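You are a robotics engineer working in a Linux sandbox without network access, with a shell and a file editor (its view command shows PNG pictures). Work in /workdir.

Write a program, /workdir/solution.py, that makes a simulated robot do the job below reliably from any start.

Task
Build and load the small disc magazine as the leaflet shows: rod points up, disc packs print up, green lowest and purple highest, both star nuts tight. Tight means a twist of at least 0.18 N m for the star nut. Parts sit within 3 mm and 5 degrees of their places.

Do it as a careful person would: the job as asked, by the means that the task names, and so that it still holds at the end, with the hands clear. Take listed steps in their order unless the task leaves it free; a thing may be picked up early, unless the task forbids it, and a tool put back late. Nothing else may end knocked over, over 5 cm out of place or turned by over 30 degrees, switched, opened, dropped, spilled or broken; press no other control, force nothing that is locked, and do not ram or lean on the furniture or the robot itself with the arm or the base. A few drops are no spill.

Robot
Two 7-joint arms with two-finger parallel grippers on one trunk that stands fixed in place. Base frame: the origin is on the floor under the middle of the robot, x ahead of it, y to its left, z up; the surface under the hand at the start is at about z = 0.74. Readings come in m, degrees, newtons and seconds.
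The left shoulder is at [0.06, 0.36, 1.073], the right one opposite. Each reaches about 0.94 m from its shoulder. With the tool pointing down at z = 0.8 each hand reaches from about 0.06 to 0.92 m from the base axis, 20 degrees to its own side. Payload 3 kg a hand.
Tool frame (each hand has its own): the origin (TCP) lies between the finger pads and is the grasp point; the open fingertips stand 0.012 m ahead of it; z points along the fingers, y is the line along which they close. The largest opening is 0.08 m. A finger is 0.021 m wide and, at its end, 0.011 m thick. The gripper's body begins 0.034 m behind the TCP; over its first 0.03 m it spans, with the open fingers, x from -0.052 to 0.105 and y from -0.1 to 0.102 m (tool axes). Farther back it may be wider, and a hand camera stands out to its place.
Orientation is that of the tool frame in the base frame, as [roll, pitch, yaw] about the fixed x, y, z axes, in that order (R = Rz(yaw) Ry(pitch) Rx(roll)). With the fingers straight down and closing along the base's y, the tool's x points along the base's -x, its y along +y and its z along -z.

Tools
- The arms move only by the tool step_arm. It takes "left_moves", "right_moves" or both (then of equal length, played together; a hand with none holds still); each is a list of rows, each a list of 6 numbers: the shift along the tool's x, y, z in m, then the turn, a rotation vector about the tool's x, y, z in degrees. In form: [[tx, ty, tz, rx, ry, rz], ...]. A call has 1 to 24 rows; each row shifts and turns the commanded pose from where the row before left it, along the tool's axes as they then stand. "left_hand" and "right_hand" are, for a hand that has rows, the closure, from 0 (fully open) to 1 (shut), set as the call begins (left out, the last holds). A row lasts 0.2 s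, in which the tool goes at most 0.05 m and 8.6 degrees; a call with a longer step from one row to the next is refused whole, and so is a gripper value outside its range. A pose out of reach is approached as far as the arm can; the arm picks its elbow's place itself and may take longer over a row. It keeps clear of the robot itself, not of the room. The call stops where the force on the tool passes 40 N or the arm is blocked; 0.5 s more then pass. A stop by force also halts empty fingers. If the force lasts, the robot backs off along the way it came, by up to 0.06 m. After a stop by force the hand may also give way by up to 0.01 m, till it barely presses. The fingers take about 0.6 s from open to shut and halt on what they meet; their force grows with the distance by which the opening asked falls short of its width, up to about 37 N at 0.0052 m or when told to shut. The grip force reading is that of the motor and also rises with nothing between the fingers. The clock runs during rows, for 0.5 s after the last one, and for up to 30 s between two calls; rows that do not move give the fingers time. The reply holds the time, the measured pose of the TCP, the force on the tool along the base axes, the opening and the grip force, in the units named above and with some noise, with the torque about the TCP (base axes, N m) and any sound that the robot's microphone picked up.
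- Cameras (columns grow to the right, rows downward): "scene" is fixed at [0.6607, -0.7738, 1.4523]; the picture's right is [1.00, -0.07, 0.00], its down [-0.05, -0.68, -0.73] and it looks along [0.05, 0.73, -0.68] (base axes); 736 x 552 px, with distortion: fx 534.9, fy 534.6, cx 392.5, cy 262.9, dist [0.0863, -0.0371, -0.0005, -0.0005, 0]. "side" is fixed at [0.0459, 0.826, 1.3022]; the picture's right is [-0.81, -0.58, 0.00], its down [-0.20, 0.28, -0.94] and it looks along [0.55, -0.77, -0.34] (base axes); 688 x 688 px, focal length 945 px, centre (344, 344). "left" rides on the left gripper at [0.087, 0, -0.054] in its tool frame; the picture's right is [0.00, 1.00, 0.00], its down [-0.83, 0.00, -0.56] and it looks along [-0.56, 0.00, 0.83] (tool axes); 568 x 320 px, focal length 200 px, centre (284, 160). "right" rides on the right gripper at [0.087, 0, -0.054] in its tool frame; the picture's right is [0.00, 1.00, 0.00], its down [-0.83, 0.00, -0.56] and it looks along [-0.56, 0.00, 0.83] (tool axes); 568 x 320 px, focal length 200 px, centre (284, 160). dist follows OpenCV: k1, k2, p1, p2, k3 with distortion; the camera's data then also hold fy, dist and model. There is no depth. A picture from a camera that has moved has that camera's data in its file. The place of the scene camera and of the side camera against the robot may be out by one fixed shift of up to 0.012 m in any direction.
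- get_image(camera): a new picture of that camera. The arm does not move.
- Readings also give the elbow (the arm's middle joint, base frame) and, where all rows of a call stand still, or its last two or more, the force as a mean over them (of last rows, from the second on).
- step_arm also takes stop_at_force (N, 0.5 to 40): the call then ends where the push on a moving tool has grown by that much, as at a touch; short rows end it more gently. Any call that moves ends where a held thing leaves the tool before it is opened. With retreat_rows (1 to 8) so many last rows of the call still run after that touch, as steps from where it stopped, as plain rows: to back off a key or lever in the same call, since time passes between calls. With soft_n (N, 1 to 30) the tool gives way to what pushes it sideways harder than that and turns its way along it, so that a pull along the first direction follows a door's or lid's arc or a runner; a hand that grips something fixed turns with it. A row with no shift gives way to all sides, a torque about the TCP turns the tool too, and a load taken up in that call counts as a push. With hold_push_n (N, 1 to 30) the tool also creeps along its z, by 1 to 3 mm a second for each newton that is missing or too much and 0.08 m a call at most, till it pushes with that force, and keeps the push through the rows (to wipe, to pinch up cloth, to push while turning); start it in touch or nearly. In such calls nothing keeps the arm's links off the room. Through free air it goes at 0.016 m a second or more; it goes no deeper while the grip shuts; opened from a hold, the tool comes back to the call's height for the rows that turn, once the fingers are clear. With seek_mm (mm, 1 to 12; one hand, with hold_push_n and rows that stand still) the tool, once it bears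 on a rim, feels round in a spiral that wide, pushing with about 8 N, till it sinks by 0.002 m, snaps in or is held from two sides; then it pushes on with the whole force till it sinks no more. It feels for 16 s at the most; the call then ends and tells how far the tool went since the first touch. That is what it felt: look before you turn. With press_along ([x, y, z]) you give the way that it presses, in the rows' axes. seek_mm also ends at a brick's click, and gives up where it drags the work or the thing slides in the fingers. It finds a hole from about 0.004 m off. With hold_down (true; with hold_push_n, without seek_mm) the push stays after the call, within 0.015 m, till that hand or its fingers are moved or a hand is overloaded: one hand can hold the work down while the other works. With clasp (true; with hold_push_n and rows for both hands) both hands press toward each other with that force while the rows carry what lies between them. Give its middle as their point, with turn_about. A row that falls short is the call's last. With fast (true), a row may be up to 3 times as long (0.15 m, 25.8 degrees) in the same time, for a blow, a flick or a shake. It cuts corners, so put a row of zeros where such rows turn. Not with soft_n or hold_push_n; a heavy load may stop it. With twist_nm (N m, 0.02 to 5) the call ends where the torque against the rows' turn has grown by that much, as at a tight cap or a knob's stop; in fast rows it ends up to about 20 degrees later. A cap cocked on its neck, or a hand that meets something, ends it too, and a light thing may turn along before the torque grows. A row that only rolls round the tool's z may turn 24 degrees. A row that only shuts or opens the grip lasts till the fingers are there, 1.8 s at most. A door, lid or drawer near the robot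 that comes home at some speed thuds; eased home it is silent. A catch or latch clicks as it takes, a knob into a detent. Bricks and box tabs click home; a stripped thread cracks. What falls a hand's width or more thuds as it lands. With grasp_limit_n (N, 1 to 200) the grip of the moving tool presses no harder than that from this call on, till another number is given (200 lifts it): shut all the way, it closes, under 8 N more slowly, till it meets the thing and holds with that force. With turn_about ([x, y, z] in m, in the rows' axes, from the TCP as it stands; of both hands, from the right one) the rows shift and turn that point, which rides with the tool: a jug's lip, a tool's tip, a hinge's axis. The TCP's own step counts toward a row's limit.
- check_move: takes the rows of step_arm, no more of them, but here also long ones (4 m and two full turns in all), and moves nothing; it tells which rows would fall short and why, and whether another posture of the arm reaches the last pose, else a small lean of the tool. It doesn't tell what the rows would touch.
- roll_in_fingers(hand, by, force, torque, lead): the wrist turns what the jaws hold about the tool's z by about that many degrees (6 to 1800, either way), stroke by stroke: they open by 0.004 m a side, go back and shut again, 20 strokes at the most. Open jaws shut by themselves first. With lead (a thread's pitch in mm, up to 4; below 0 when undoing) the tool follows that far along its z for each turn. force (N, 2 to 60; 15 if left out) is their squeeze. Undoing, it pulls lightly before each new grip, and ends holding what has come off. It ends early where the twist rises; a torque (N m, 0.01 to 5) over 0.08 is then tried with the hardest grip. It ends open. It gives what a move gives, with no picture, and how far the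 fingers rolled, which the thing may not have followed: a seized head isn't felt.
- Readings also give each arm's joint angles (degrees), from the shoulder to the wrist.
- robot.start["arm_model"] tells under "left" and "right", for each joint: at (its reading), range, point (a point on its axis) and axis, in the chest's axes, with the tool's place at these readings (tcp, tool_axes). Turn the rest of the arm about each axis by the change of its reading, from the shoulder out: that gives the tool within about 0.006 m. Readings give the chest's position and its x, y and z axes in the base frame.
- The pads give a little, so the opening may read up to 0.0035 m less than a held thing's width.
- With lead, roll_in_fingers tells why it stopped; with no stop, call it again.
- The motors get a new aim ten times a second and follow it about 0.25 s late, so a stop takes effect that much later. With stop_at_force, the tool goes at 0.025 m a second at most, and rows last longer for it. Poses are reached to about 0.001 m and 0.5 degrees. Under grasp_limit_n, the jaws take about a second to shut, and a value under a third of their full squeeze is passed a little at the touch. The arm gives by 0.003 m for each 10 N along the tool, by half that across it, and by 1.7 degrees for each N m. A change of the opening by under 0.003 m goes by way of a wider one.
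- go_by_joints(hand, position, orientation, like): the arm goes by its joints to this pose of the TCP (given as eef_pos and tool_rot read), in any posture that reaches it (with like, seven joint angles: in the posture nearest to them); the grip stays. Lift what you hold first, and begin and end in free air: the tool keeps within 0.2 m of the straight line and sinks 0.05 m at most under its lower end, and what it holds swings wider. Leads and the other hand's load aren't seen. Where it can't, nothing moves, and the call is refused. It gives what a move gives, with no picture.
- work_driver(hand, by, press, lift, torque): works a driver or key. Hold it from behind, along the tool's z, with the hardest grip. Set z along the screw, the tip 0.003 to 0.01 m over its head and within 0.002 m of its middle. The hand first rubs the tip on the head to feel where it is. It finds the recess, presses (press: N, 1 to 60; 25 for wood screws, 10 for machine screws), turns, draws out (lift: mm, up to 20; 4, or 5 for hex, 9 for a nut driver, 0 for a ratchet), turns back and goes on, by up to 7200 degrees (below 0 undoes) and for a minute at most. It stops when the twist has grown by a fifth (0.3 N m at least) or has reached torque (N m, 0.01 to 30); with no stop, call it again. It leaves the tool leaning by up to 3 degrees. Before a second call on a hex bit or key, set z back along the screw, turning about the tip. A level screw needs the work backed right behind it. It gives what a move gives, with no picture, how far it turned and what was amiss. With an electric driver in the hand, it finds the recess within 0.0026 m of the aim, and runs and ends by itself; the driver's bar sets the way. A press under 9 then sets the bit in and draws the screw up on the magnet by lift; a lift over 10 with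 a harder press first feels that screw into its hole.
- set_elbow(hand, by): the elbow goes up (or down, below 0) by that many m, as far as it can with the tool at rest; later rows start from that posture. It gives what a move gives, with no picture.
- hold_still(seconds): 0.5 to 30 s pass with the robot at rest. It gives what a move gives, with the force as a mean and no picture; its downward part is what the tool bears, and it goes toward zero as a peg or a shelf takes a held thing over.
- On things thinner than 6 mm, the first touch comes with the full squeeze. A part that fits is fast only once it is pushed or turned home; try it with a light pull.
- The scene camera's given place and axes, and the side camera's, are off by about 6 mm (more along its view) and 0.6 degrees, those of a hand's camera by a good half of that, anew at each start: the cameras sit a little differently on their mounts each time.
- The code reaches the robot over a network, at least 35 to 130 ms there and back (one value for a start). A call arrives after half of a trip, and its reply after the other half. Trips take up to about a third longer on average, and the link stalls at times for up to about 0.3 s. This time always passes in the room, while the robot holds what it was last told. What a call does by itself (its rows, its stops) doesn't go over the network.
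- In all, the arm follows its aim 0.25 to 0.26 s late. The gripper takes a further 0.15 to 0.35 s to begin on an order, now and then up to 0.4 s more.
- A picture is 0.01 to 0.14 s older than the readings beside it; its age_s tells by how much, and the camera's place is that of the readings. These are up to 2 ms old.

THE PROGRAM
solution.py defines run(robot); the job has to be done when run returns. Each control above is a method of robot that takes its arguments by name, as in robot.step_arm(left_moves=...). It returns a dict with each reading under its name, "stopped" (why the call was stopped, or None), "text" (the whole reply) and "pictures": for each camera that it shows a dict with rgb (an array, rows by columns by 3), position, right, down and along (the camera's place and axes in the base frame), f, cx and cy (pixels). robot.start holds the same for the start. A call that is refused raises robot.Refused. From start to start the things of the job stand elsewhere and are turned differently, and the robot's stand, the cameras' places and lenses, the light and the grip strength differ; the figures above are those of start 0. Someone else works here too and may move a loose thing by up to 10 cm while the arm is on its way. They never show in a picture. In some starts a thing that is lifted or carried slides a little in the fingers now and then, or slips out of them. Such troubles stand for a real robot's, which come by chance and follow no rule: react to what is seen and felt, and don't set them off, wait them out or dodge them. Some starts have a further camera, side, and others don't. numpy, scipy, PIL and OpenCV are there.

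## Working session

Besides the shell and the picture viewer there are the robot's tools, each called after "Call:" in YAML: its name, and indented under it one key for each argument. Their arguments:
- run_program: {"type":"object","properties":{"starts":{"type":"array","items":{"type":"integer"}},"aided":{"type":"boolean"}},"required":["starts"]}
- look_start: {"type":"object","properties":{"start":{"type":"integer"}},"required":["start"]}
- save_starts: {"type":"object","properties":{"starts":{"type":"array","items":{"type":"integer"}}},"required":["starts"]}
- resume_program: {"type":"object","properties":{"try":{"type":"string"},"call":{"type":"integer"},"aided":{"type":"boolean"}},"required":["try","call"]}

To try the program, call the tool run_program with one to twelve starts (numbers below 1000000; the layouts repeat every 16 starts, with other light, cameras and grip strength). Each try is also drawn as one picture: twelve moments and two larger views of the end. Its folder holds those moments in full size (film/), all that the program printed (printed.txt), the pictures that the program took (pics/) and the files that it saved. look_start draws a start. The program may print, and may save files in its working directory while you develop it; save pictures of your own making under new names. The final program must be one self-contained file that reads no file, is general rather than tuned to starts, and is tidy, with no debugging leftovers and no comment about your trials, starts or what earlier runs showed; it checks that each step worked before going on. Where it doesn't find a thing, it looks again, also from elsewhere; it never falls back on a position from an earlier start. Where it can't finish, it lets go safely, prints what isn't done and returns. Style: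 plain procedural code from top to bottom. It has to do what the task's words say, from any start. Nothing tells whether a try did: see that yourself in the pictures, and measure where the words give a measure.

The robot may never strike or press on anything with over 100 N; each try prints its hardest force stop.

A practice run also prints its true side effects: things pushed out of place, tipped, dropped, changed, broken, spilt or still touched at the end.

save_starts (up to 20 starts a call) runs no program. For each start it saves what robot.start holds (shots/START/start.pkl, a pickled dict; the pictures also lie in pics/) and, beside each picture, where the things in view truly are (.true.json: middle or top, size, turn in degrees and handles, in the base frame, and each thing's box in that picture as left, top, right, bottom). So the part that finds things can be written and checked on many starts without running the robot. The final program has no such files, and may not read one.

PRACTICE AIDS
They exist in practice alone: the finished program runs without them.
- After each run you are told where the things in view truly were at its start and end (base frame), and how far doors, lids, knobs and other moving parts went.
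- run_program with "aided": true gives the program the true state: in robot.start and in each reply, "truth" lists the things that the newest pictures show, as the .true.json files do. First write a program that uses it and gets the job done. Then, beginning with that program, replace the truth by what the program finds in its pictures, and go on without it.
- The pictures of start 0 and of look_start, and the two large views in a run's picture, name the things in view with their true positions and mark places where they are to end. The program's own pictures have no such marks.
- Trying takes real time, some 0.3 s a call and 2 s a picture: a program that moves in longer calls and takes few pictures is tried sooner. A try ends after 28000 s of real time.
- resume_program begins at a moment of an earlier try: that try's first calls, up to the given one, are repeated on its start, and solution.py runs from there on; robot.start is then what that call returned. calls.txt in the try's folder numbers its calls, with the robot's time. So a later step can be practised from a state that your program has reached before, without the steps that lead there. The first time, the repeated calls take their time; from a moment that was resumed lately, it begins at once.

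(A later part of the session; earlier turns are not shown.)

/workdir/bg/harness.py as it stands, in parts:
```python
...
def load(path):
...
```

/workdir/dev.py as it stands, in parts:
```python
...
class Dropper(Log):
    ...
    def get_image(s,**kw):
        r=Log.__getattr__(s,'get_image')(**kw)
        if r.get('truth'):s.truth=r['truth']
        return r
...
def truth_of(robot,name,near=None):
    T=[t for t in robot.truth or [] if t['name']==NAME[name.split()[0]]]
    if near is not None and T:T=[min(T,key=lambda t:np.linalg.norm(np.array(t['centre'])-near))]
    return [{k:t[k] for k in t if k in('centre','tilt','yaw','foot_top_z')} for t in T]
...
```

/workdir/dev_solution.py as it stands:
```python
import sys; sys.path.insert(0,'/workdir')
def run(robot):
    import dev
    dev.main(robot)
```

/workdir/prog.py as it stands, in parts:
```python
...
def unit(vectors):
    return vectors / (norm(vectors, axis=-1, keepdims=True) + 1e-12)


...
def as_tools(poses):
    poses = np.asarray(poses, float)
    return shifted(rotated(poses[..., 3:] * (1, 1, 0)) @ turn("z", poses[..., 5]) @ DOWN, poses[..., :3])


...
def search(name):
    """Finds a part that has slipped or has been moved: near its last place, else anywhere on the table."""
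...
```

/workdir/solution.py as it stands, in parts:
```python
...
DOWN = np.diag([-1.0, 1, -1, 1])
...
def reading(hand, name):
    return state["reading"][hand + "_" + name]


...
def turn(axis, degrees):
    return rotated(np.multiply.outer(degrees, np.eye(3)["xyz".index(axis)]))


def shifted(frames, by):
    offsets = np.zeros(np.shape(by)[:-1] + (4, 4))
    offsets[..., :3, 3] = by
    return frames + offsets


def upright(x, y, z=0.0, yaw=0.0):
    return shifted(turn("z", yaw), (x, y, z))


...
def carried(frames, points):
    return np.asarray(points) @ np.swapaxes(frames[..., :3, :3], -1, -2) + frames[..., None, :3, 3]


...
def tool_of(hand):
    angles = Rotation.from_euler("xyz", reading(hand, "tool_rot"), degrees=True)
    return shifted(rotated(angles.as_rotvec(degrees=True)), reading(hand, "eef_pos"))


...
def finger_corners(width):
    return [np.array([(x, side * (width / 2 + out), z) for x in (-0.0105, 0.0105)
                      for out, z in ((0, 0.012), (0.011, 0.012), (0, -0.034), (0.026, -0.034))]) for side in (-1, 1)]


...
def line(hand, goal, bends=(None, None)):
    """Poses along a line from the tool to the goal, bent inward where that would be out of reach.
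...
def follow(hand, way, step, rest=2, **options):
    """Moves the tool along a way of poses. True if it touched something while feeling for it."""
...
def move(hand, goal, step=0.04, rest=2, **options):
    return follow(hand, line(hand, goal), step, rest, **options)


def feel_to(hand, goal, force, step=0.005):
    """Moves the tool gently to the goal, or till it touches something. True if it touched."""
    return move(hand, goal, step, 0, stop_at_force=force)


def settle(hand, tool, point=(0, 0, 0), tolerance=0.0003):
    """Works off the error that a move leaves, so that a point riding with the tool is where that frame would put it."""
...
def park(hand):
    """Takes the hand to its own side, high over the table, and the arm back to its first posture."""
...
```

```bash
cd /workdir && cat > drags.py <<'EOF'
import re,glob,sys,numpy as np,prog as P
np.set_printoptions(suppress=True,linewidth=200,precision=2)
def arr(s):return np.array([float(x) for x in re.findall(r'-?\d+\.?\d*(?:e-?\d+)?',s)])
for f in sorted(glob.glob('runs/*/dbg.txt')):
    L=open(f).read().split('\n')
    for i,l in enumerate(L):
        m=re.search(r'DBG drag (\w+(?: \d)?) (left|right) \[(.*?)\] \[(.*?)\] (\S+) (\w+)',l)
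        if not m:continue
        name=m[1];pose=arr(m[3]);pull=arr(m[4]);T=P.as_tools(pose)
        pr=dg=se=None
        for k in L[i+1:i+30]:
            if 'DBG drag ' in k:break
            if 'DBG pressing' in k:pr=re.findall(r'\[(.*?)\]',k)[1:]
            if 'DBG dragged' in k:dg=re.findall(r'\[(.*?)\]',k)[1:]
            if 'DBG search '+name in k and dg and se is None:se=re.findall(r'\[(.*?)\]',k)[1:]
        if not se or m[6]!='True':continue
        exp,got=arr(se[0]),arr(se[1]);moved=(got-(exp-pull))[:2]@pull[:2]/(pull@pull)
        print(f[5:-8].ljust(14),name.ljust(8),m[5].ljust(5),'xz yz zz',T[2,:3],'pull(tool)',P.unit(pull)@T[:3,:3],'len %.3f'%np.linalg.norm(pull),'F',arr(pr[0])[2],arr(dg[0])[2],'dz %.1f'%(arr(pr[1])[2]*1000),'ratio %.2f'%moved)
EOF
python drags.py | awk '!/039_start13/' | cut -c1-170
```

```text
027_start140   rod 1    0     xz yz zz [-0.24  0.   -0.97] pull(tool) [-0.62 -0.77  0.15] len 0.030 F 2.4 5.2 dz 2.0 ratio 0.81
027_start141   rod 1    0     xz yz zz [ 0.53  0.21 -0.82] pull(tool) [ 0.25 -0.96 -0.09] len 0.060 F 1.5 -0.1 dz -0.9 ratio 0.10
027_start141   rod 1    0.08  xz yz zz [ 0.34  0.46 -0.82] pull(tool) [ 0.52 -0.82 -0.24] len 0.060 F 3.9 -0.4 dz -0.5 ratio 0.20
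027_start141   rod 1    0.08  xz yz zz [ 0.36  0.   -0.93] pull(tool) [ 0.44 -0.88  0.17] len 0.060 F 4.0 5.4 dz -0.9 ratio 0.98
027_start142   rod 4    0     xz yz zz [-0.47  0.   -0.88] pull(tool) [-0.06  1.    0.03] len 0.130 F 2.8 0.3 dz -0.2 ratio 0.50
027_start146   ring     0     xz yz zz [ 0.  0. -1.] pull(tool) [0.48 0.88 0.  ] len 0.130 F 4.0 -0.2 dz -3.7 ratio 0.19
027_start148   plate    0     xz yz zz [ 0.03 -0.43 -0.9 ] pull(tool) [ 0.51  0.79 -0.35] len 0.060 F 2.8 2.2 dz 0.3 ratio 0.94
027_start148   nut 1    0.08  xz yz zz [-0.53 -0.23 -0.82] pull(tool) [ 0.37  0.81 -0.46] len 0.130 F 1.7 -0.3 dz 0.1 ratio 0.45
027_start149   cylinder 0.08  xz yz zz [ 0.75 -0.   -0.66] pull(tool) [-0.37 -0.83 -0.42] len 0.130 F 1.3 0.3 dz 1.9 ratio 0.14
029_start160   nut 2    0.08  xz yz zz [ 0.34 -0.56 -0.76] pull(tool) [-0.14  0.76 -0.63] len 0.131 F 2.8 3.0 dz -0.6 ratio 1.02
032_start155   nut 1    0.08  xz yz zz [ 0.45  0.35 -0.82] pull(tool) [-0.15 -0.88 -0.46] len 0.060 F 1.6 2.7 dz -1.2 ratio 0.96
032_start157   nut 2    0.08  xz yz zz [ 0.45  0.45 -0.77] pull(tool) [ 0.11 -0.89 -0.45] len 0.030 F 1.3 2.0 dz -0.7 ratio 0.97
039_start11    ring     0     xz yz zz [ 0.69 -0.07 -0.72] pull(tool) [ 0.72 -0.09  0.69] len 0.073 F 2.0 3.8 dz 0.1 ratio 0.03
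039_start11    ring     0     xz yz zz [ 0.69 -0.07 -0.72] pull(tool) [ 0.72 -0.09  0.69] len 0.070 F 2.5 3.5 dz 0.4 ratio 0.01
039_start11    ring     0     xz yz zz [ 0.69 -0.07 -0.72] pull(tool) [ 0.72 -0.09  0.69] len 0.069 F 3.1 3.9 dz 0.3 ratio 0.04
039_start11    ring     0     xz yz zz [ 0.69 -0.07 -0.72] pull(tool) [ 0.72 -0.09  0.69] len 0.066 F 3.7 2.4 dz 0.3 ratio 0.01
039_start11    ring     0     xz yz zz [ 0.69 -0.07 -0.72] pull(tool) [ 0.72 -0.09  0.69] len 0.065 F 3.2 3.7 dz 0.1 ratio 0.04
039_start11    ring     0     xz yz zz [ 0.69 -0.07 -0.72] pull(tool) [ 0.72 -0.09  0.69] len 0.062 F 1.9 4.1 dz 0.3 ratio 0.08
039_start11    ring     0     xz yz zz [ 0.71 -0.04 -0.7 ] pull(tool) [0.7  0.07 0.71] len 0.058 F 2.3 0.6 dz 0.5 ratio 0.07
039_start11    ring     0     xz yz zz [ 0.71 -0.04 -0.7 ] pull(tool) [0.7  0.06 0.71] len 0.053 F 2.3 3.0 dz 0.5 ratio 0.20
039_start11    ring     0     xz yz zz [ 0.76 -0.05 -0.65] pull(tool) [ 0.64 -0.11  0.76] len 0.043 F 3.5 0.0 dz 0.4 ratio 0.03
039_start11    ring     0     xz yz zz [ 0.76 -0.05 -0.65] pull(tool) [ 0.64 -0.1   0.76] len 0.041 F 1.7 2.9 dz 0.5 ratio -0.01
039_start11    ring     0     xz yz zz [ 0.76 -0.05 -0.65] pull(tool) [ 0.64 -0.1   0.76] len 0.041 F 2.8 4.0 dz 0.4 ratio -0.00
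039_start11    ring     0     xz yz zz [ 0.76 -0.05 -0.65] pull(tool) [ 0.64 -0.1   0.76] len 0.041 F 2.9 2.9 dz 0.4 ratio 0.00
039_start11    ring     0     xz yz zz [ 0.76 -0.05 -0.65] pull(tool) [ 0.64 -0.11  0.76] len 0.040 F 2.5 2.0 dz 0.3 ratio 0.00
039_start11    ring     0     xz yz zz [ 0.76 -0.21 -0.62] pull(tool) [0.65 0.13 0.75] len 0.039 F 1.9 3.4 dz -0.3 ratio 0.81
039_start11    ring     0.08  xz yz zz [ 0.69 -0.05 -0.72] pull(tool) [ 0.58 -0.57  0.59] len 0.007 F 3.0 1.0 dz 0.5 ratio 0.19
039_start11    ring     0.08  xz yz zz [ 0.67  0.1  -0.74] pull(tool) [ 0.7  -0.4   0.58] len 0.005 F 1.9 2.7 dz 0.1 ratio 0.62
039_start11    ring     0.08  xz yz zz [ 0.69 -0.05 -0.72] pull(tool) [-0.36  0.84 -0.4 ] len 0.130 F 1.7 0.6 dz 0.6 ratio 0.15
039_start11    ring     0.08  xz yz zz [ 0.74  0.18 -0.65] pull(tool) [-0.59  0.65 -0.49] len 0.130 F 2.5 3.6 dz -0.4 ratio 0.96
039_start15    red      0.08  xz yz zz [ 0.75 -0.   -0.66] pull(tool) [ 0.52 -0.62  0.59] len 0.041 F 2.5 -0.4 dz 0.4 ratio -0.01
039_start15    red      0.08  xz yz zz [ 0.75 -0.   -0.66] pull(tool) [ 0.52 -0.62  0.59] len 0.041 F 1.5 4.0 dz 0.8 ratio -0.01
039_start15    red      0.08  xz yz zz [ 0.75 -0.   -0.66] pull(tool) [ 0.52 -0.62  0.59] len 0.041 F 2.8 6.1 dz 1.0 ratio -0.01
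039_start15    red      0.08  xz yz zz [ 0.75 -0.   -0.66] pull(tool) [ 0.52 -0.62  0.59] len 0.041 F 3.1 2.3 dz 1.2 ratio -0.01
039_start15    red      0.08  xz yz zz [ 0.75 -0.   -0.66] pull(tool) [ 0.52 -0.62  0.59] len 0.041 F 1.9 2.8 dz 1.0 ratio -0.01
039_start15    red      0.08  xz yz zz [ 0.75 -0.   -0.66] pull(tool) [ 0.52 -0.62  0.59] len 0.041 F 2.7 3.9 dz 0.9 ratio 0.00
039_start15    red      0.08  xz yz zz [ 0.75 -0.   -0.66] pull(tool) [ 0.52 -0.62  0.59] len 0.041 F 2.3 3.7 dz 1.2 ratio -0.00
039_start15    red      0.08  xz yz zz [ 0.75 -0.   -0.66] pull(tool) [ 0.52 -0.62  0.59] len 0.041 F 2.3 0.7 dz 1.2 ratio 0.00
039_start15    red      0.08  xz yz zz [ 0.75 -0.   -0.66] pull(tool) [ 0.52 -0.62  0.59] len 0.041 F 3.1 6.1 dz 0.9 ratio 0.01
039_start15    red      0.08  xz yz zz [ 0.75 -0.   -0.66] pull(tool) [ 0.52 -0.62  0.59] len 0.041 F 2.9 0.1 dz 1.0 ratio 0.01
039_start15    red      0.08  xz yz zz [ 0.75 -0.   -0.66] pull(tool) [ 0.52 -0.62  0.59] len 0.041 F 1.8 2.9 dz 0.9 ratio 0.01
039_start15    red      0.08  xz yz zz [ 0.75 -0.   -0.66] pull(tool) [ 0.52 -0.62  0.59] len 0.041 F 1.9 2.9 dz 1.2 ratio 0.01
039_start15    red      0.08  xz yz zz [ 0.75 -0.   -0.66] pull(tool) [ 0.52 -0.62  0.59] len 0.041 F 3.3 3.2 dz 1.0 ratio 0.01
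039_start15    red      0.08  xz yz zz [ 0.75 -0.   -0.66] pull(tool) [ 0.52 -0.62  0.59] len 0.041 F 4.4 1.6 dz 1.0 ratio 0.01
039_start15    red      0.08  xz yz zz [ 0.75 -0.   -0.66] pull(tool) [ 0.52 -0.62  0.59] len 0.041 F 1.7 4.4 dz 0.8 ratio 0.01
039_start15    red      0.08  xz yz zz [ 0.75 -0.   -0.66] pull(tool) [ 0.52 -0.62  0.59] len 0.041 F 1.8 4.2 dz 1.1 ratio 0.01
039_start15    red      0.08  xz yz zz [ 0.75 -0.   -0.66] pull(tool) [ 0.52 -0.62  0.59] len 0.041 F 2.7 3.3 dz 0.9 ratio 0.01
039_start15    red      0.08  xz yz zz [ 0.75 -0.   -0.66] pull(tool) [ 0.52 -0.62  0.59] len 0.040 F 3.4 4.4 dz 0.8 ratio -0.01
039_start15    red      0.08  xz yz zz [ 0.75 -0.   -0.66] pull(tool) [ 0.52 -0.62  0.59] len 0.041 F 3.1 3.9 dz 1.0 ratio 0.01
039_start4     nut 1    0.08  xz yz zz [ 0.65  0.38 -0.66] pull(tool) [ 0.76 -0.35  0.54] len 0.024 F 0.0 -1.0 dz 38.3 ratio -0.04
039_start4     nut 1    0.08  xz yz zz [ 0.65  0.38 -0.66] pull(tool) [ 0.76 -0.35  0.54] len 0.024 F -0.1 -0.4 dz 43.0 ratio -0.04
039_start4     nut 1    0.08  xz yz zz [ 0.65  0.38 -0.66] pull(tool) [ 0.76 -0.35  0.54] len 0.024 F 0.7 -0.8 dz 29.9 ratio -0.00
039_start4     nut 1    0.08  xz yz zz [-0.65 -0.38 -0.66] pull(tool) [-0.76  0.35  0.54] len 0.024 F 2.2 -0.4 dz 1.4 ratio 0.43
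039_start4     nut 1    0.08  xz yz zz [-0.65 -0.38 -0.66] pull(tool) [-0.76  0.35  0.55] len 0.014 F 4.9 0.4 dz 0.0 ratio 0.91
039_start4     nut 1    0.08  xz yz zz [-0.65 -0.38 -0.66] pull(tool) [-0.76  0.2   0.62] len 0.002 F 3.4 1.9 dz 0.1 ratio 1.12
039_start4     nut 1    0.08  xz yz zz [-0.57  0.01 -0.82] pull(tool) [ 0.28 -0.94 -0.21] len 0.030 F 2.7 0.1 dz 0.2 ratio 0.35
039_start4     nut 1    0.08  xz yz zz [ 0.54  0.19 -0.82] pull(tool) [ 0.41 -0.91  0.07] len 0.060 F 1.7 0.1 dz -3.5 ratio 0.00
039_start4     nut 1    0.08  xz yz zz [ 0.68 -0.04 -0.73] pull(tool) [ 0.03 -1.    0.09] len 0.060 F -0.7 -0.2 dz -4.9 ratio -0.00
039_start8     purple   0     xz yz zz [ 0.75 -0.04 -0.66] pull(tool) [ 0.66 -0.1   0.75] len 0.080 F 3.1 -0.5 dz 0.2 ratio -0.00
039_start8     purple   0     xz yz zz [ 0.75 -0.04 -0.66] pull(tool) [ 0.66 -0.1   0.75] len 0.080 F 2.7 -0.5 dz 0.7 ratio -0.01
039_start8     purple   0     xz yz zz [ 0.75 -0.04 -0.66] pull(tool) [ 0.66 -0.1   0.75] len 0.080 F 1.5 -0.1 dz 0.9 ratio -0.01
039_start8     purple   0     xz yz zz [ 0.75 -0.04 -0.66] pull(tool) [ 0.66 -0.1   0.75] len 0.080 F 2.2 0.0 dz 0.9 ratio -0.01
039_start8     purple   0     xz yz zz [ 0.69 -0.05 -0.72] pull(tool) [ 0.69 -0.26  0.67] len 0.080 F 1.9 5.3 dz 0.8 ratio 0.94
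039_start8     purple   0.08  xz yz zz [ 0.68 -0.08 -0.73] pull(tool) [ 0.57 -0.57  0.59] len 0.018 F 2.1 2.9 dz 1.0 ratio 0.93
039_start8     purple   0.08  xz yz zz [ 0.73 -0.   -0.68] pull(tool) [-0.6   0.48 -0.64] len 0.130 F 2.9 0.3 dz 1.2 ratio 0.00
039_start8     purple   0.08  xz yz zz [ 0.71  0.04 -0.7 ] pull(tool) [-0.7   0.1  -0.71] len 0.130 F 1.8 -1.0 dz 0.4 ratio 0.01
039_start8     purple   0.08  xz yz zz [ 0.74 -0.18 -0.65] pull(tool) [-0.68 -0.23 -0.7 ] len 0.130 F 2.7 -0.5 dz 0.3 ratio 0.05
039_start8     purple   0.08  xz yz zz [ 0.76  0.21 -0.62] pull(tool) [-0.65  0.32 -0.69] len 0.130 F 0.9 0.0 dz 0.9 ratio 0.28
```

```bash
cd /workdir && cat p3.py
```

```text
# ---------------------------------------------------------------- the room that a hand takes up

GAP = 0.004


def ball_box(low, high, radius):
    """Balls (x, y, z, radius) that line the inside of a box."""
    ranges = [np.linspace(a + radius, b - radius, int((b - a - 2 * radius) / (1.4 * radius)) + 2) for a, b in zip(low, high)]
    grid = np.stack(np.meshgrid(*ranges), -1).reshape(-1, 3)
    grid = grid[((grid == grid.min(0)) | (grid == grid.max(0))).any(1)]
    return np.c_[grid, np.full(len(grid), radius)]


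BODY = np.vstack([ball_box((-0.031, -0.1, -0.075), (0.031, 0.102, -0.034), 0.007),
                  ball_box((-0.052, -0.016, -0.09), (-0.03, 0.016, -0.045), 0.006),
                  ball_box((0.075, -0.0135, -0.085), (0.11, 0.0135, -0.048), 0.006),
                  np.linspace((0.03, 0, -0.095, 0.007), (0.085, 0, -0.064, 0.007), 8),
                  [(0, side * 0.054, -0.08, 0.0555) for side in (-1, 1)], [(0, side * 0.04, -0.148, 0.04) for side in (-1, 1)],
                  [(0, 0, -0.078, 0.042), (0, 0, -0.112, 0.061)], np.linspace((0, 0, -0.15, 0.048), (0, 0, -0.24, 0.055), 4)])
FINGER = np.array([(x, out, z, 0.003) for x in np.linspace(-0.0075, 0.0075, 4) for z in np.linspace(0.009, -0.034, 9)
                   for out in (0.003, 0.009 + 0.33 * (0.009 - z))])

# Balls of wrist and forearm: how far inward along the sixth joint's axis, how far back along the forearm, and radius.
FOREARM = np.array([(-0.005, 0, 0.058), (0.04, 0, 0.058), (0.08, 0, 0.058),
                    (0.075, 0.06, 0.04), (0.075, 0.12, 0.04), (0.06, 0.18, 0.04), (0.01, 0.24, 0.06)])


def arm_balls(hand, tools, width, chosen=slice(None)):
    """Balls that fill the fingers and the hand (or the chosen ones of them), then the wrist and the forearm."""
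    finger = FINGER + (0, width / 2, 0, 0)
    balls = np.vstack([finger, finger * (1, -1, 1, 1), BODY])[chosen]
    joint, axis = wrist(hand, tools), tools[..., :3, 2]
    forearm = unit(unit(joint - shoulder(hand)) - 0.27 * UP)
    inward = HANDS[hand] * unit(np.cross(axis, forearm))
    link = (joint + tools[..., :3, 3] - HAND_LENGTH * axis) / 2
    arm = np.stack([link] + [joint + out * inward - back * forearm for out, back, _ in FOREARM], -2)
    centres = np.concatenate([carried(tools, balls[:, :3]), arm], -2)
    radii = np.r_[balls[:, 3], 0.055, FOREARM[:, 2]]
    return np.concatenate([centres, np.broadcast_to(radii[:, None], centres.shape[:-1] + (1,))], -1)


def as_balls(points, radius):
    return np.concatenate([points, np.full_like(points[..., :1], radius)], -1)


def leaflet_gap(balls):
    x, y, z, radius = balls.T
    return 0.85 * (np.interp(y, MAP_Y[0], state["far edge"]) - x) + 0.5 * (z - TABLE) - radius - 0.005


def gaps_of(balls, prisms):
    """The distance of each ball from the things on the table and from the leaflet, up to 2 cm."""
    gaps = np.minimum(leaflet_gap(balls), 0.02)
    low = balls[:, 2] - balls[:, 3] < prisms[:, -1].max() + 0.02
    gaps[low] = np.minimum(gaps[low], distances(balls[low], prisms).min(0) - balls[low, 3])
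    return gaps


def room(hand, tool, width, prisms):
    """The least distance of the arm from the things on the table and from the leaflet, and of the hand's body from the table."""
    balls = arm_balls(hand, tool, width)
    return min(gaps_of(balls, prisms).min(), (balls[:, 2] - balls[:, 3])[2 * len(FINGER):].min() - TABLE - 0.004)


def lifts_needed(balls, prisms, margin=0.012):
    """How far each ball has to rise to pass over the things, the leaflet and the table."""
    lifts = np.maximum(2 * (margin - leaflet_gap(balls)), TABLE + 0.03 - balls[:, 2] + balls[:, 3]).clip(0)
    low = balls[:, 2] - balls[:, 3] < prisms[:, -1].max() + margin
    side, above = offsets(balls[low], prisms)
    over = np.maximum((balls[low, 3] + margin) ** 2 - np.maximum(side, 0) ** 2, 0)
    lifts[low] = np.maximum(lifts[low], ((np.sqrt(over) - above) * (over > 0)).max(0))
    return lifts


def handiness(spots, prisms):
    """How good places on the table are to take a part from: roomy, within reach, off the edge and not behind tall things."""
    spots = spots * (1, 1, 0) + TABLE * UP
    scores = []
    for hand in HANDS:
        inward = (shoulder(hand) - spots) * (1, 1, 0)
        too_far = np.maximum(norm(inward, axis=1, keepdims=True) - 0.74, 0)
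        headroom = distances(spots + 0.6 * too_far * unit(inward), prisms[prisms[:, -1] > 0.8]).min(0)
        scores.append(np.minimum(headroom, 0.15) / 2 - too_far[:, 0])
    return (np.max(scores, axis=0) + np.minimum(distances(spots, prisms).min(0), 0.08)
            - np.abs(spots[:, 1]) / 10 - 2 * np.maximum(0.61 - spots[:, 0], 0))


# ---------------------------------------------------------------- moving

TRAVEL_HEIGHT = 0.93
SLIDE = 0.009


def pose_of(hand):
    return as_poses(hand, tool_of(hand), reading(hand, "joint angles")[6])


def check_hold():
    held = state["held"]
    if held and reading(held["hand"], "width") < held["width"] - 0.003:
        state["missing"][held["name"]] = tool_of(held["hand"]) @ held["frame"]
        state["held"] = None
        raise Mishap("The %s slipped out of the fingers." % held["name"])


def spaced(way, step, angle):
    """The way of poses in even steps of at most that length and angle."""
    change = np.diff(way, axis=0)
    effort = np.maximum(norm(change[:, :3], axis=1) / step, (norm(change[:, 3:5], axis=1) + np.abs(change[:, 5])) / angle)
    effort = np.r_[0, np.cumsum(effort + 1e-9)]
    marks = np.linspace(0, effort[-1], int(effort[-1]) + 2)
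    return np.column_stack([np.interp(marks, effort, column) for column in way.T])


def line(hand, goal, bends=(None, None)):
    """Poses along a line from the tool to the goal, bent inward where that would be out of reach.
    The bends are level vectors that draw it aside from its two ends, as in a Bezier curve."""
    way, along = np.linspace(pose_of(hand), as_poses(hand, goal), 60), np.linspace(0, 1, 60)
    for bend, near, chord in zip(bends, (1 - along, along), way[[-1, 0], :2] - way[[0, -1], :2]):
        if bend:
            way[:, :2] += np.outer(near ** 2 * (1 - near), 3 * np.array(bend) - chord)
    spare = min(0.02, *spare_reach(hand, as_tools(way[[0, -1]]))) - 0.002
    way[1:-1, :3] = within_reach(hand, as_tools(way[1:-1]), spare)[:, :3, 3]
    return way


def as_rows(way):
    tools = as_tools(way)
    steps = inv(tools[:-1]) @ tools[1:]
    return np.c_[steps[:, :3, 3], Rotation.from_matrix(steps[:, :3, :3]).as_rotvec(degrees=True)].tolist()


def reachable(legs):
    """Whether the arms can make up to four moves in turn, each given as (hand, tool frame)."""
    poses, rows = {hand: pose_of(hand) for hand in HANDS}, {hand: [] for hand in HANDS}
    for hand, goal in legs:
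        way = np.linspace(poses[hand], as_poses(hand, goal), 7)
        poses[hand] = way[-1]
        rows[hand] += as_rows(way)
        rows[OTHER[hand]] += [STILL] * 6
    text = call("check_move", left_moves=rows["left"], right_moves=rows["right"])["text"]
    print("DBG check", legs[0][1][:3, 3].round(2), text[:200])
    return "fall short" not in text


def follow(hand, way, step, rest=2, **options):
    """Moves the tool along a way of poses. True if it touched something while feeling for it."""
    rows = as_rows(spaced(way, step, min(8, 300 * step))) + [STILL] * rest
    for first in range(0, len(rows), 24):
        stopped = call("step_arm", **{hand + "_moves": rows[first:first + 24]}, **options)["stopped"]
        check_hold()
        if stopped and "stop_at_force" not in options:
            raise Mishap("The %s arm was stopped: %s" % (hand, stopped))
        if stopped:
            return True
    return False


def move(hand, goal, step=0.04, rest=2, **options):
    return follow(hand, line(hand, goal), step, rest, **options)


def feel_to(hand, goal, force, step=0.005):
    """Moves the tool gently to the goal, or till it touches something. True if it touched."""
    return move(hand, goal, step, 0, stop_at_force=force)


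def settle(hand, tool, point=(0, 0, 0), tolerance=0.0003):
    """Works off the error that a move leaves, so that a point riding with the tool is where that frame would put it."""
    for gain in (1, 0.7, 0.7, 0.7, 0.7):
        now = pose_of(hand)
        error = as_poses(hand, tool) - now
        if np.abs(error[3:]).max() < 0.45:
            error = np.r_[(carried(tool, [point]) - carried(tool_of(hand), [point]))[0], 0, 0, 0]
            if np.hypot(*error[:2]) < tolerance and abs(error[2]) < 0.0008:
                return
        if norm(error[:3]) > 0.015:
            raise Mishap("The %s arm fell short of its aim." % hand)
        if follow(hand, np.array([now, now + gain * error]), 0.04, stop_at_force=8):
            return


def set_jaws(hand, width):
    call("step_arm", **{hand + "_moves": [STILL], hand + "_hand": float(np.clip(1 - width / OPEN, 0, 1))})


def rise(hand, z=TRAVEL_HEIGHT):
    """Lifts the tool straight up, slowly at first."""
    if tool_of(hand)[2, 3] < z - 0.02:
        move(hand, shifted(tool_of(hand), 0.02 * UP), 0.007, 0)
        move(hand, within_reach(hand, at_height(tool_of(hand), z), 0), 0.025, 1)


def twisted(hand):
    """Whether the arm has wound itself into a posture in which its joints have little travel left."""
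    first, _, third, _, fifth, sixth, _ = reading(hand, "joint angles")
    return max(abs(first), abs(third), abs(fifth)) > 85 or sixth < 0


def park(hand):
    """Takes the hand to its own side, high over the table, and the arm back to its first posture."""
    goal = upright(0.6, 0.52 * HANDS[hand], 1.05) @ DOWN
    if norm((tool_of(hand) - goal)[:3, 3]) > 0.03:
        rise(hand)
        move(hand, goal, rest=0)
    if norm((tool_of(hand) - goal)[:3, 3]) > 0.03 or twisted(hand):
        print("DBG untwist", hand, reading(hand, "eef_pos"), reading(hand, "joint angles"))
        try:
            call("go_by_joints", hand=hand, position=goal[:3, 3].tolist(), orientation=[180, 0, 180],
                 like=state["robot"].start[hand + "_joint angles"])
            print("DBG untwisted", reading(hand, "eef_pos"), reading(hand, "joint angles"), state["reading"]["stopped"])
        except state["robot"].Refused as refusal:
            print("The %s arm keeps its posture." % hand, refusal)


def make_way(hand, goal):
    """Parks the other hand if it is near the goal of this one, or near the middle."""
    other = OTHER[hand]
    if HANDS[other] * (tool_of(other) - goal)[1, 3] < 0.45 or HANDS[other] * tool_of(other)[1, 3] < 0.25:
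        park(other)


def look_from(hand, goal):
    """Goes over everything on the table to a pose high above it, opens the fingers and takes a picture."""
    rise(hand, min(goal[2, 3], TRAVEL_HEIGHT))
    if twisted(hand):
        park(hand)
    make_way(hand, goal)
    move(hand, within_reach(hand, goal, 0.005), **{hand + "_hand": 0.0})
    return look(hand)


def check_slide():
    """Looks whether the held part has slid down in the fingers, and notes how it is held now."""
    held = state["held"]
    tool, view = tool_of(held["hand"]), look(held["hand"])
    frames = shifted(tool @ held["frame"], np.outer(np.arange(0.001, -0.022, -0.001), UP))
    evidence = np.array([level_evidence(held["name"], frame, view) for frame in frames])
    print("DBG slide", held["name"], evidence.argmax() - 1, evidence.max().round(2), evidence[:3].max().round(2))
    if evidence.max() > max(1.8, 1.4 * evidence[:3].max()):
        held["frame"] = squared(inv(tool) @ frames[evidence.argmax()])


def low_way(way, prisms):
    """A way for the held part, raised no higher than it takes to clear everything, and the harm of a fall along it."""
    held, way = state["held"], spaced(way, 0.008, 3)
    points = carried(as_tools(way) @ held["frame"], skin(kind_of(held["name"]))) - SLIDE * UP
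    balls = np.concatenate([arm_balls(held["hand"], as_tools(way), held["width"]), as_balls(points, 0)], 1)
    heights = way[:, 2] + lifts_needed(np.vstack(balls), prisms).reshape(len(way), -1).max(1)
    heights = cv2.dilate(heights[None], np.ones((1, 5), np.uint8))[0]
    heights = np.minimum(np.maximum.accumulate(heights), np.maximum.accumulate(heights[::-1])[::-1])
    falls = points[..., 2].min(1) + heights - way[:, 2] - TABLE
    way[:, 2] = heights
    return way, falls.mean() + 0.5 * falls.max() - 0.6 * handiness(points.mean(1), prisms).mean() + 0.0008 * len(way)


def clear_way(goal):
    """Poses that take the held part to the goal of the tool or over it: low, and over ground where it could be picked up again."""
    hand, prisms = state["held"]["hand"], obstacles()
    bends = itertools.product((None, (-0.1, 0)), (None, (-0.08, 0), (-0.14, 0), (-0.14, 0.06), (-0.14, -0.06)))
    return min((low_way(line(hand, goal, pair), prisms) for pair in bends), key=lambda found: found[1])[0]


def carry(goal):
    """Lifts the held part and carries it over the goal of the tool, watching how it lies in the fingers."""
    hand = state["held"]["hand"]
    rise(hand, clear_way(goal)[0, 2])
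    make_way(hand, goal)
    check_slide()
    follow(hand, np.vstack([pose_of(hand), clear_way(goal)]), 0.02)
    check_slide()


def approach(hand, tool, width, prisms, height):
    """Comes down from above to that height over a tool frame, feeling its way where the hand has little room."""
    lift = height
    while tool[2, 3] + lift < tool_of(hand)[2, 3] - 0.01 and room(hand, shifted(tool, lift * UP), width, prisms) < 0.012:
        lift += 0.01
    move(hand, shifted(tool, lift * UP), 0.02)
    if lift > height:
        settle(hand, shifted(tool, lift * UP), tolerance=0.0008)
        if feel_to(hand, at_height(tool_of(hand), tool[2, 3] + height), 4):
            raise Mishap("The %s hand met something on its way down." % hand)
```

```bash
cd /workdir && cat > exp10.py <<'EOF'
"""which fingertip poses take a flat part along"""
import numpy as np,dev,itertools
def go(P,robot,mode,p):
    S=P.state;S.clear();S.update({"robot": robot, "reading": robot.start,"held":None,"missing":{}})
    h='right';name=mode['name'];near=np.array(mode['near']);P.park('left')
    def where():
        nonlocal near
        robot.get_image(camera='scene');T=dev.truth_of(robot,name,near)[0];near=np.array(T['centre']);return near.copy(),T['foot_top_z'][1]
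    m,top=where();home=m.copy();P.move(h,P.upright(.7,m[1],.95)@P.DOWN)
    for op,pitch,roll in mode['tests']:
        try:
            T=P.turn('y',-pitch)@P.DOWN@P.turn('x',roll)
            C=P.carried(T,np.vstack(P.finger_corners(op)));low=np.exp((C[:,2].min()-C[:,2])/.002)
            if op:low[8*(C[:8,2].min()<C[8:,2].min()):][:8]=0
            aim=np.r_[m[:2],top]+mode.get('off',0)*np.array([-1,0,0])
            T=P.shifted(T,aim-np.r_[low@C[:,:2]/low.sum(),C[:,2].min()])
            P.move(h,P.shifted(T,.015*P.UP),.04,2,right_hand=1-op/.08);P.settle(h,P.shifted(T,.015*P.UP),tolerance=.002)
            P.feel_to(h,P.shifted(T,-.005*P.UP),2.5,.003);P.feel_to(h,P.shifted(P.tool_of(h),-mode.get('press',.0015)*P.UP),8)
            f0=P.reading(h,'contact_force');dz=(P.tool_of(h)-T)[2,3]
            d=np.array([-.014 if m[0]>home[0]-.007 else .014,0,0]);P.follow(h,P.line(h,P.shifted(P.tool_of(h),d)),.003,stop_at_force=8)
            f1=P.reading(h,'contact_force');P.move(h,P.shifted(P.tool_of(h),.03*P.UP),.03,0)
            n,_=where();p('op %.2f pitch %d roll %d dir %+d dz %.1f F %.1f %.1f fx %.1f ratio %.2f'%(op,pitch,roll,np.sign(d[0]),dz*1000,f0[2],f1[2],f1[0],(n-m)[0]/d[0]));m=n
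        except P.Mishap as e:p(op,pitch,roll,e)
EOF
python - <<'EOF'
import json,itertools
m=json.load(open('modes.json'))
def T(ops,ps,rs):return [list(x) for x in itertools.product(ops,ps,rs)]
pk={"exp":"exp10","name":"purple","near":[.85,-.46,.747]}
m['3']=dict(pk,tests=T([0],[25,35,42],[-12,-4,0,4,12]))
m['19']=dict(pk,tests=T([0],[46,50,38],[-12,-4,0,4,12]))
m['35']=dict(pk,tests=T([.08],[25,35,42],[-20,-10,-4,4,10]))
m['51']=dict(pk,tests=T([.08],[46,50,38],[-20,-10,-4,4,10]))
m['67']=dict(pk,press=.003,tests=T([0,.08],[35,48],[-12,-4,4,12]))
m['83']=dict(pk,off=.018,tests=T([0,.08],[35,48],[-12,-4,4,12]))
json.dump(m,open('modes.json','w'))
EOF
cp dev_solution.py solution.py
```

```text
(no output)
```

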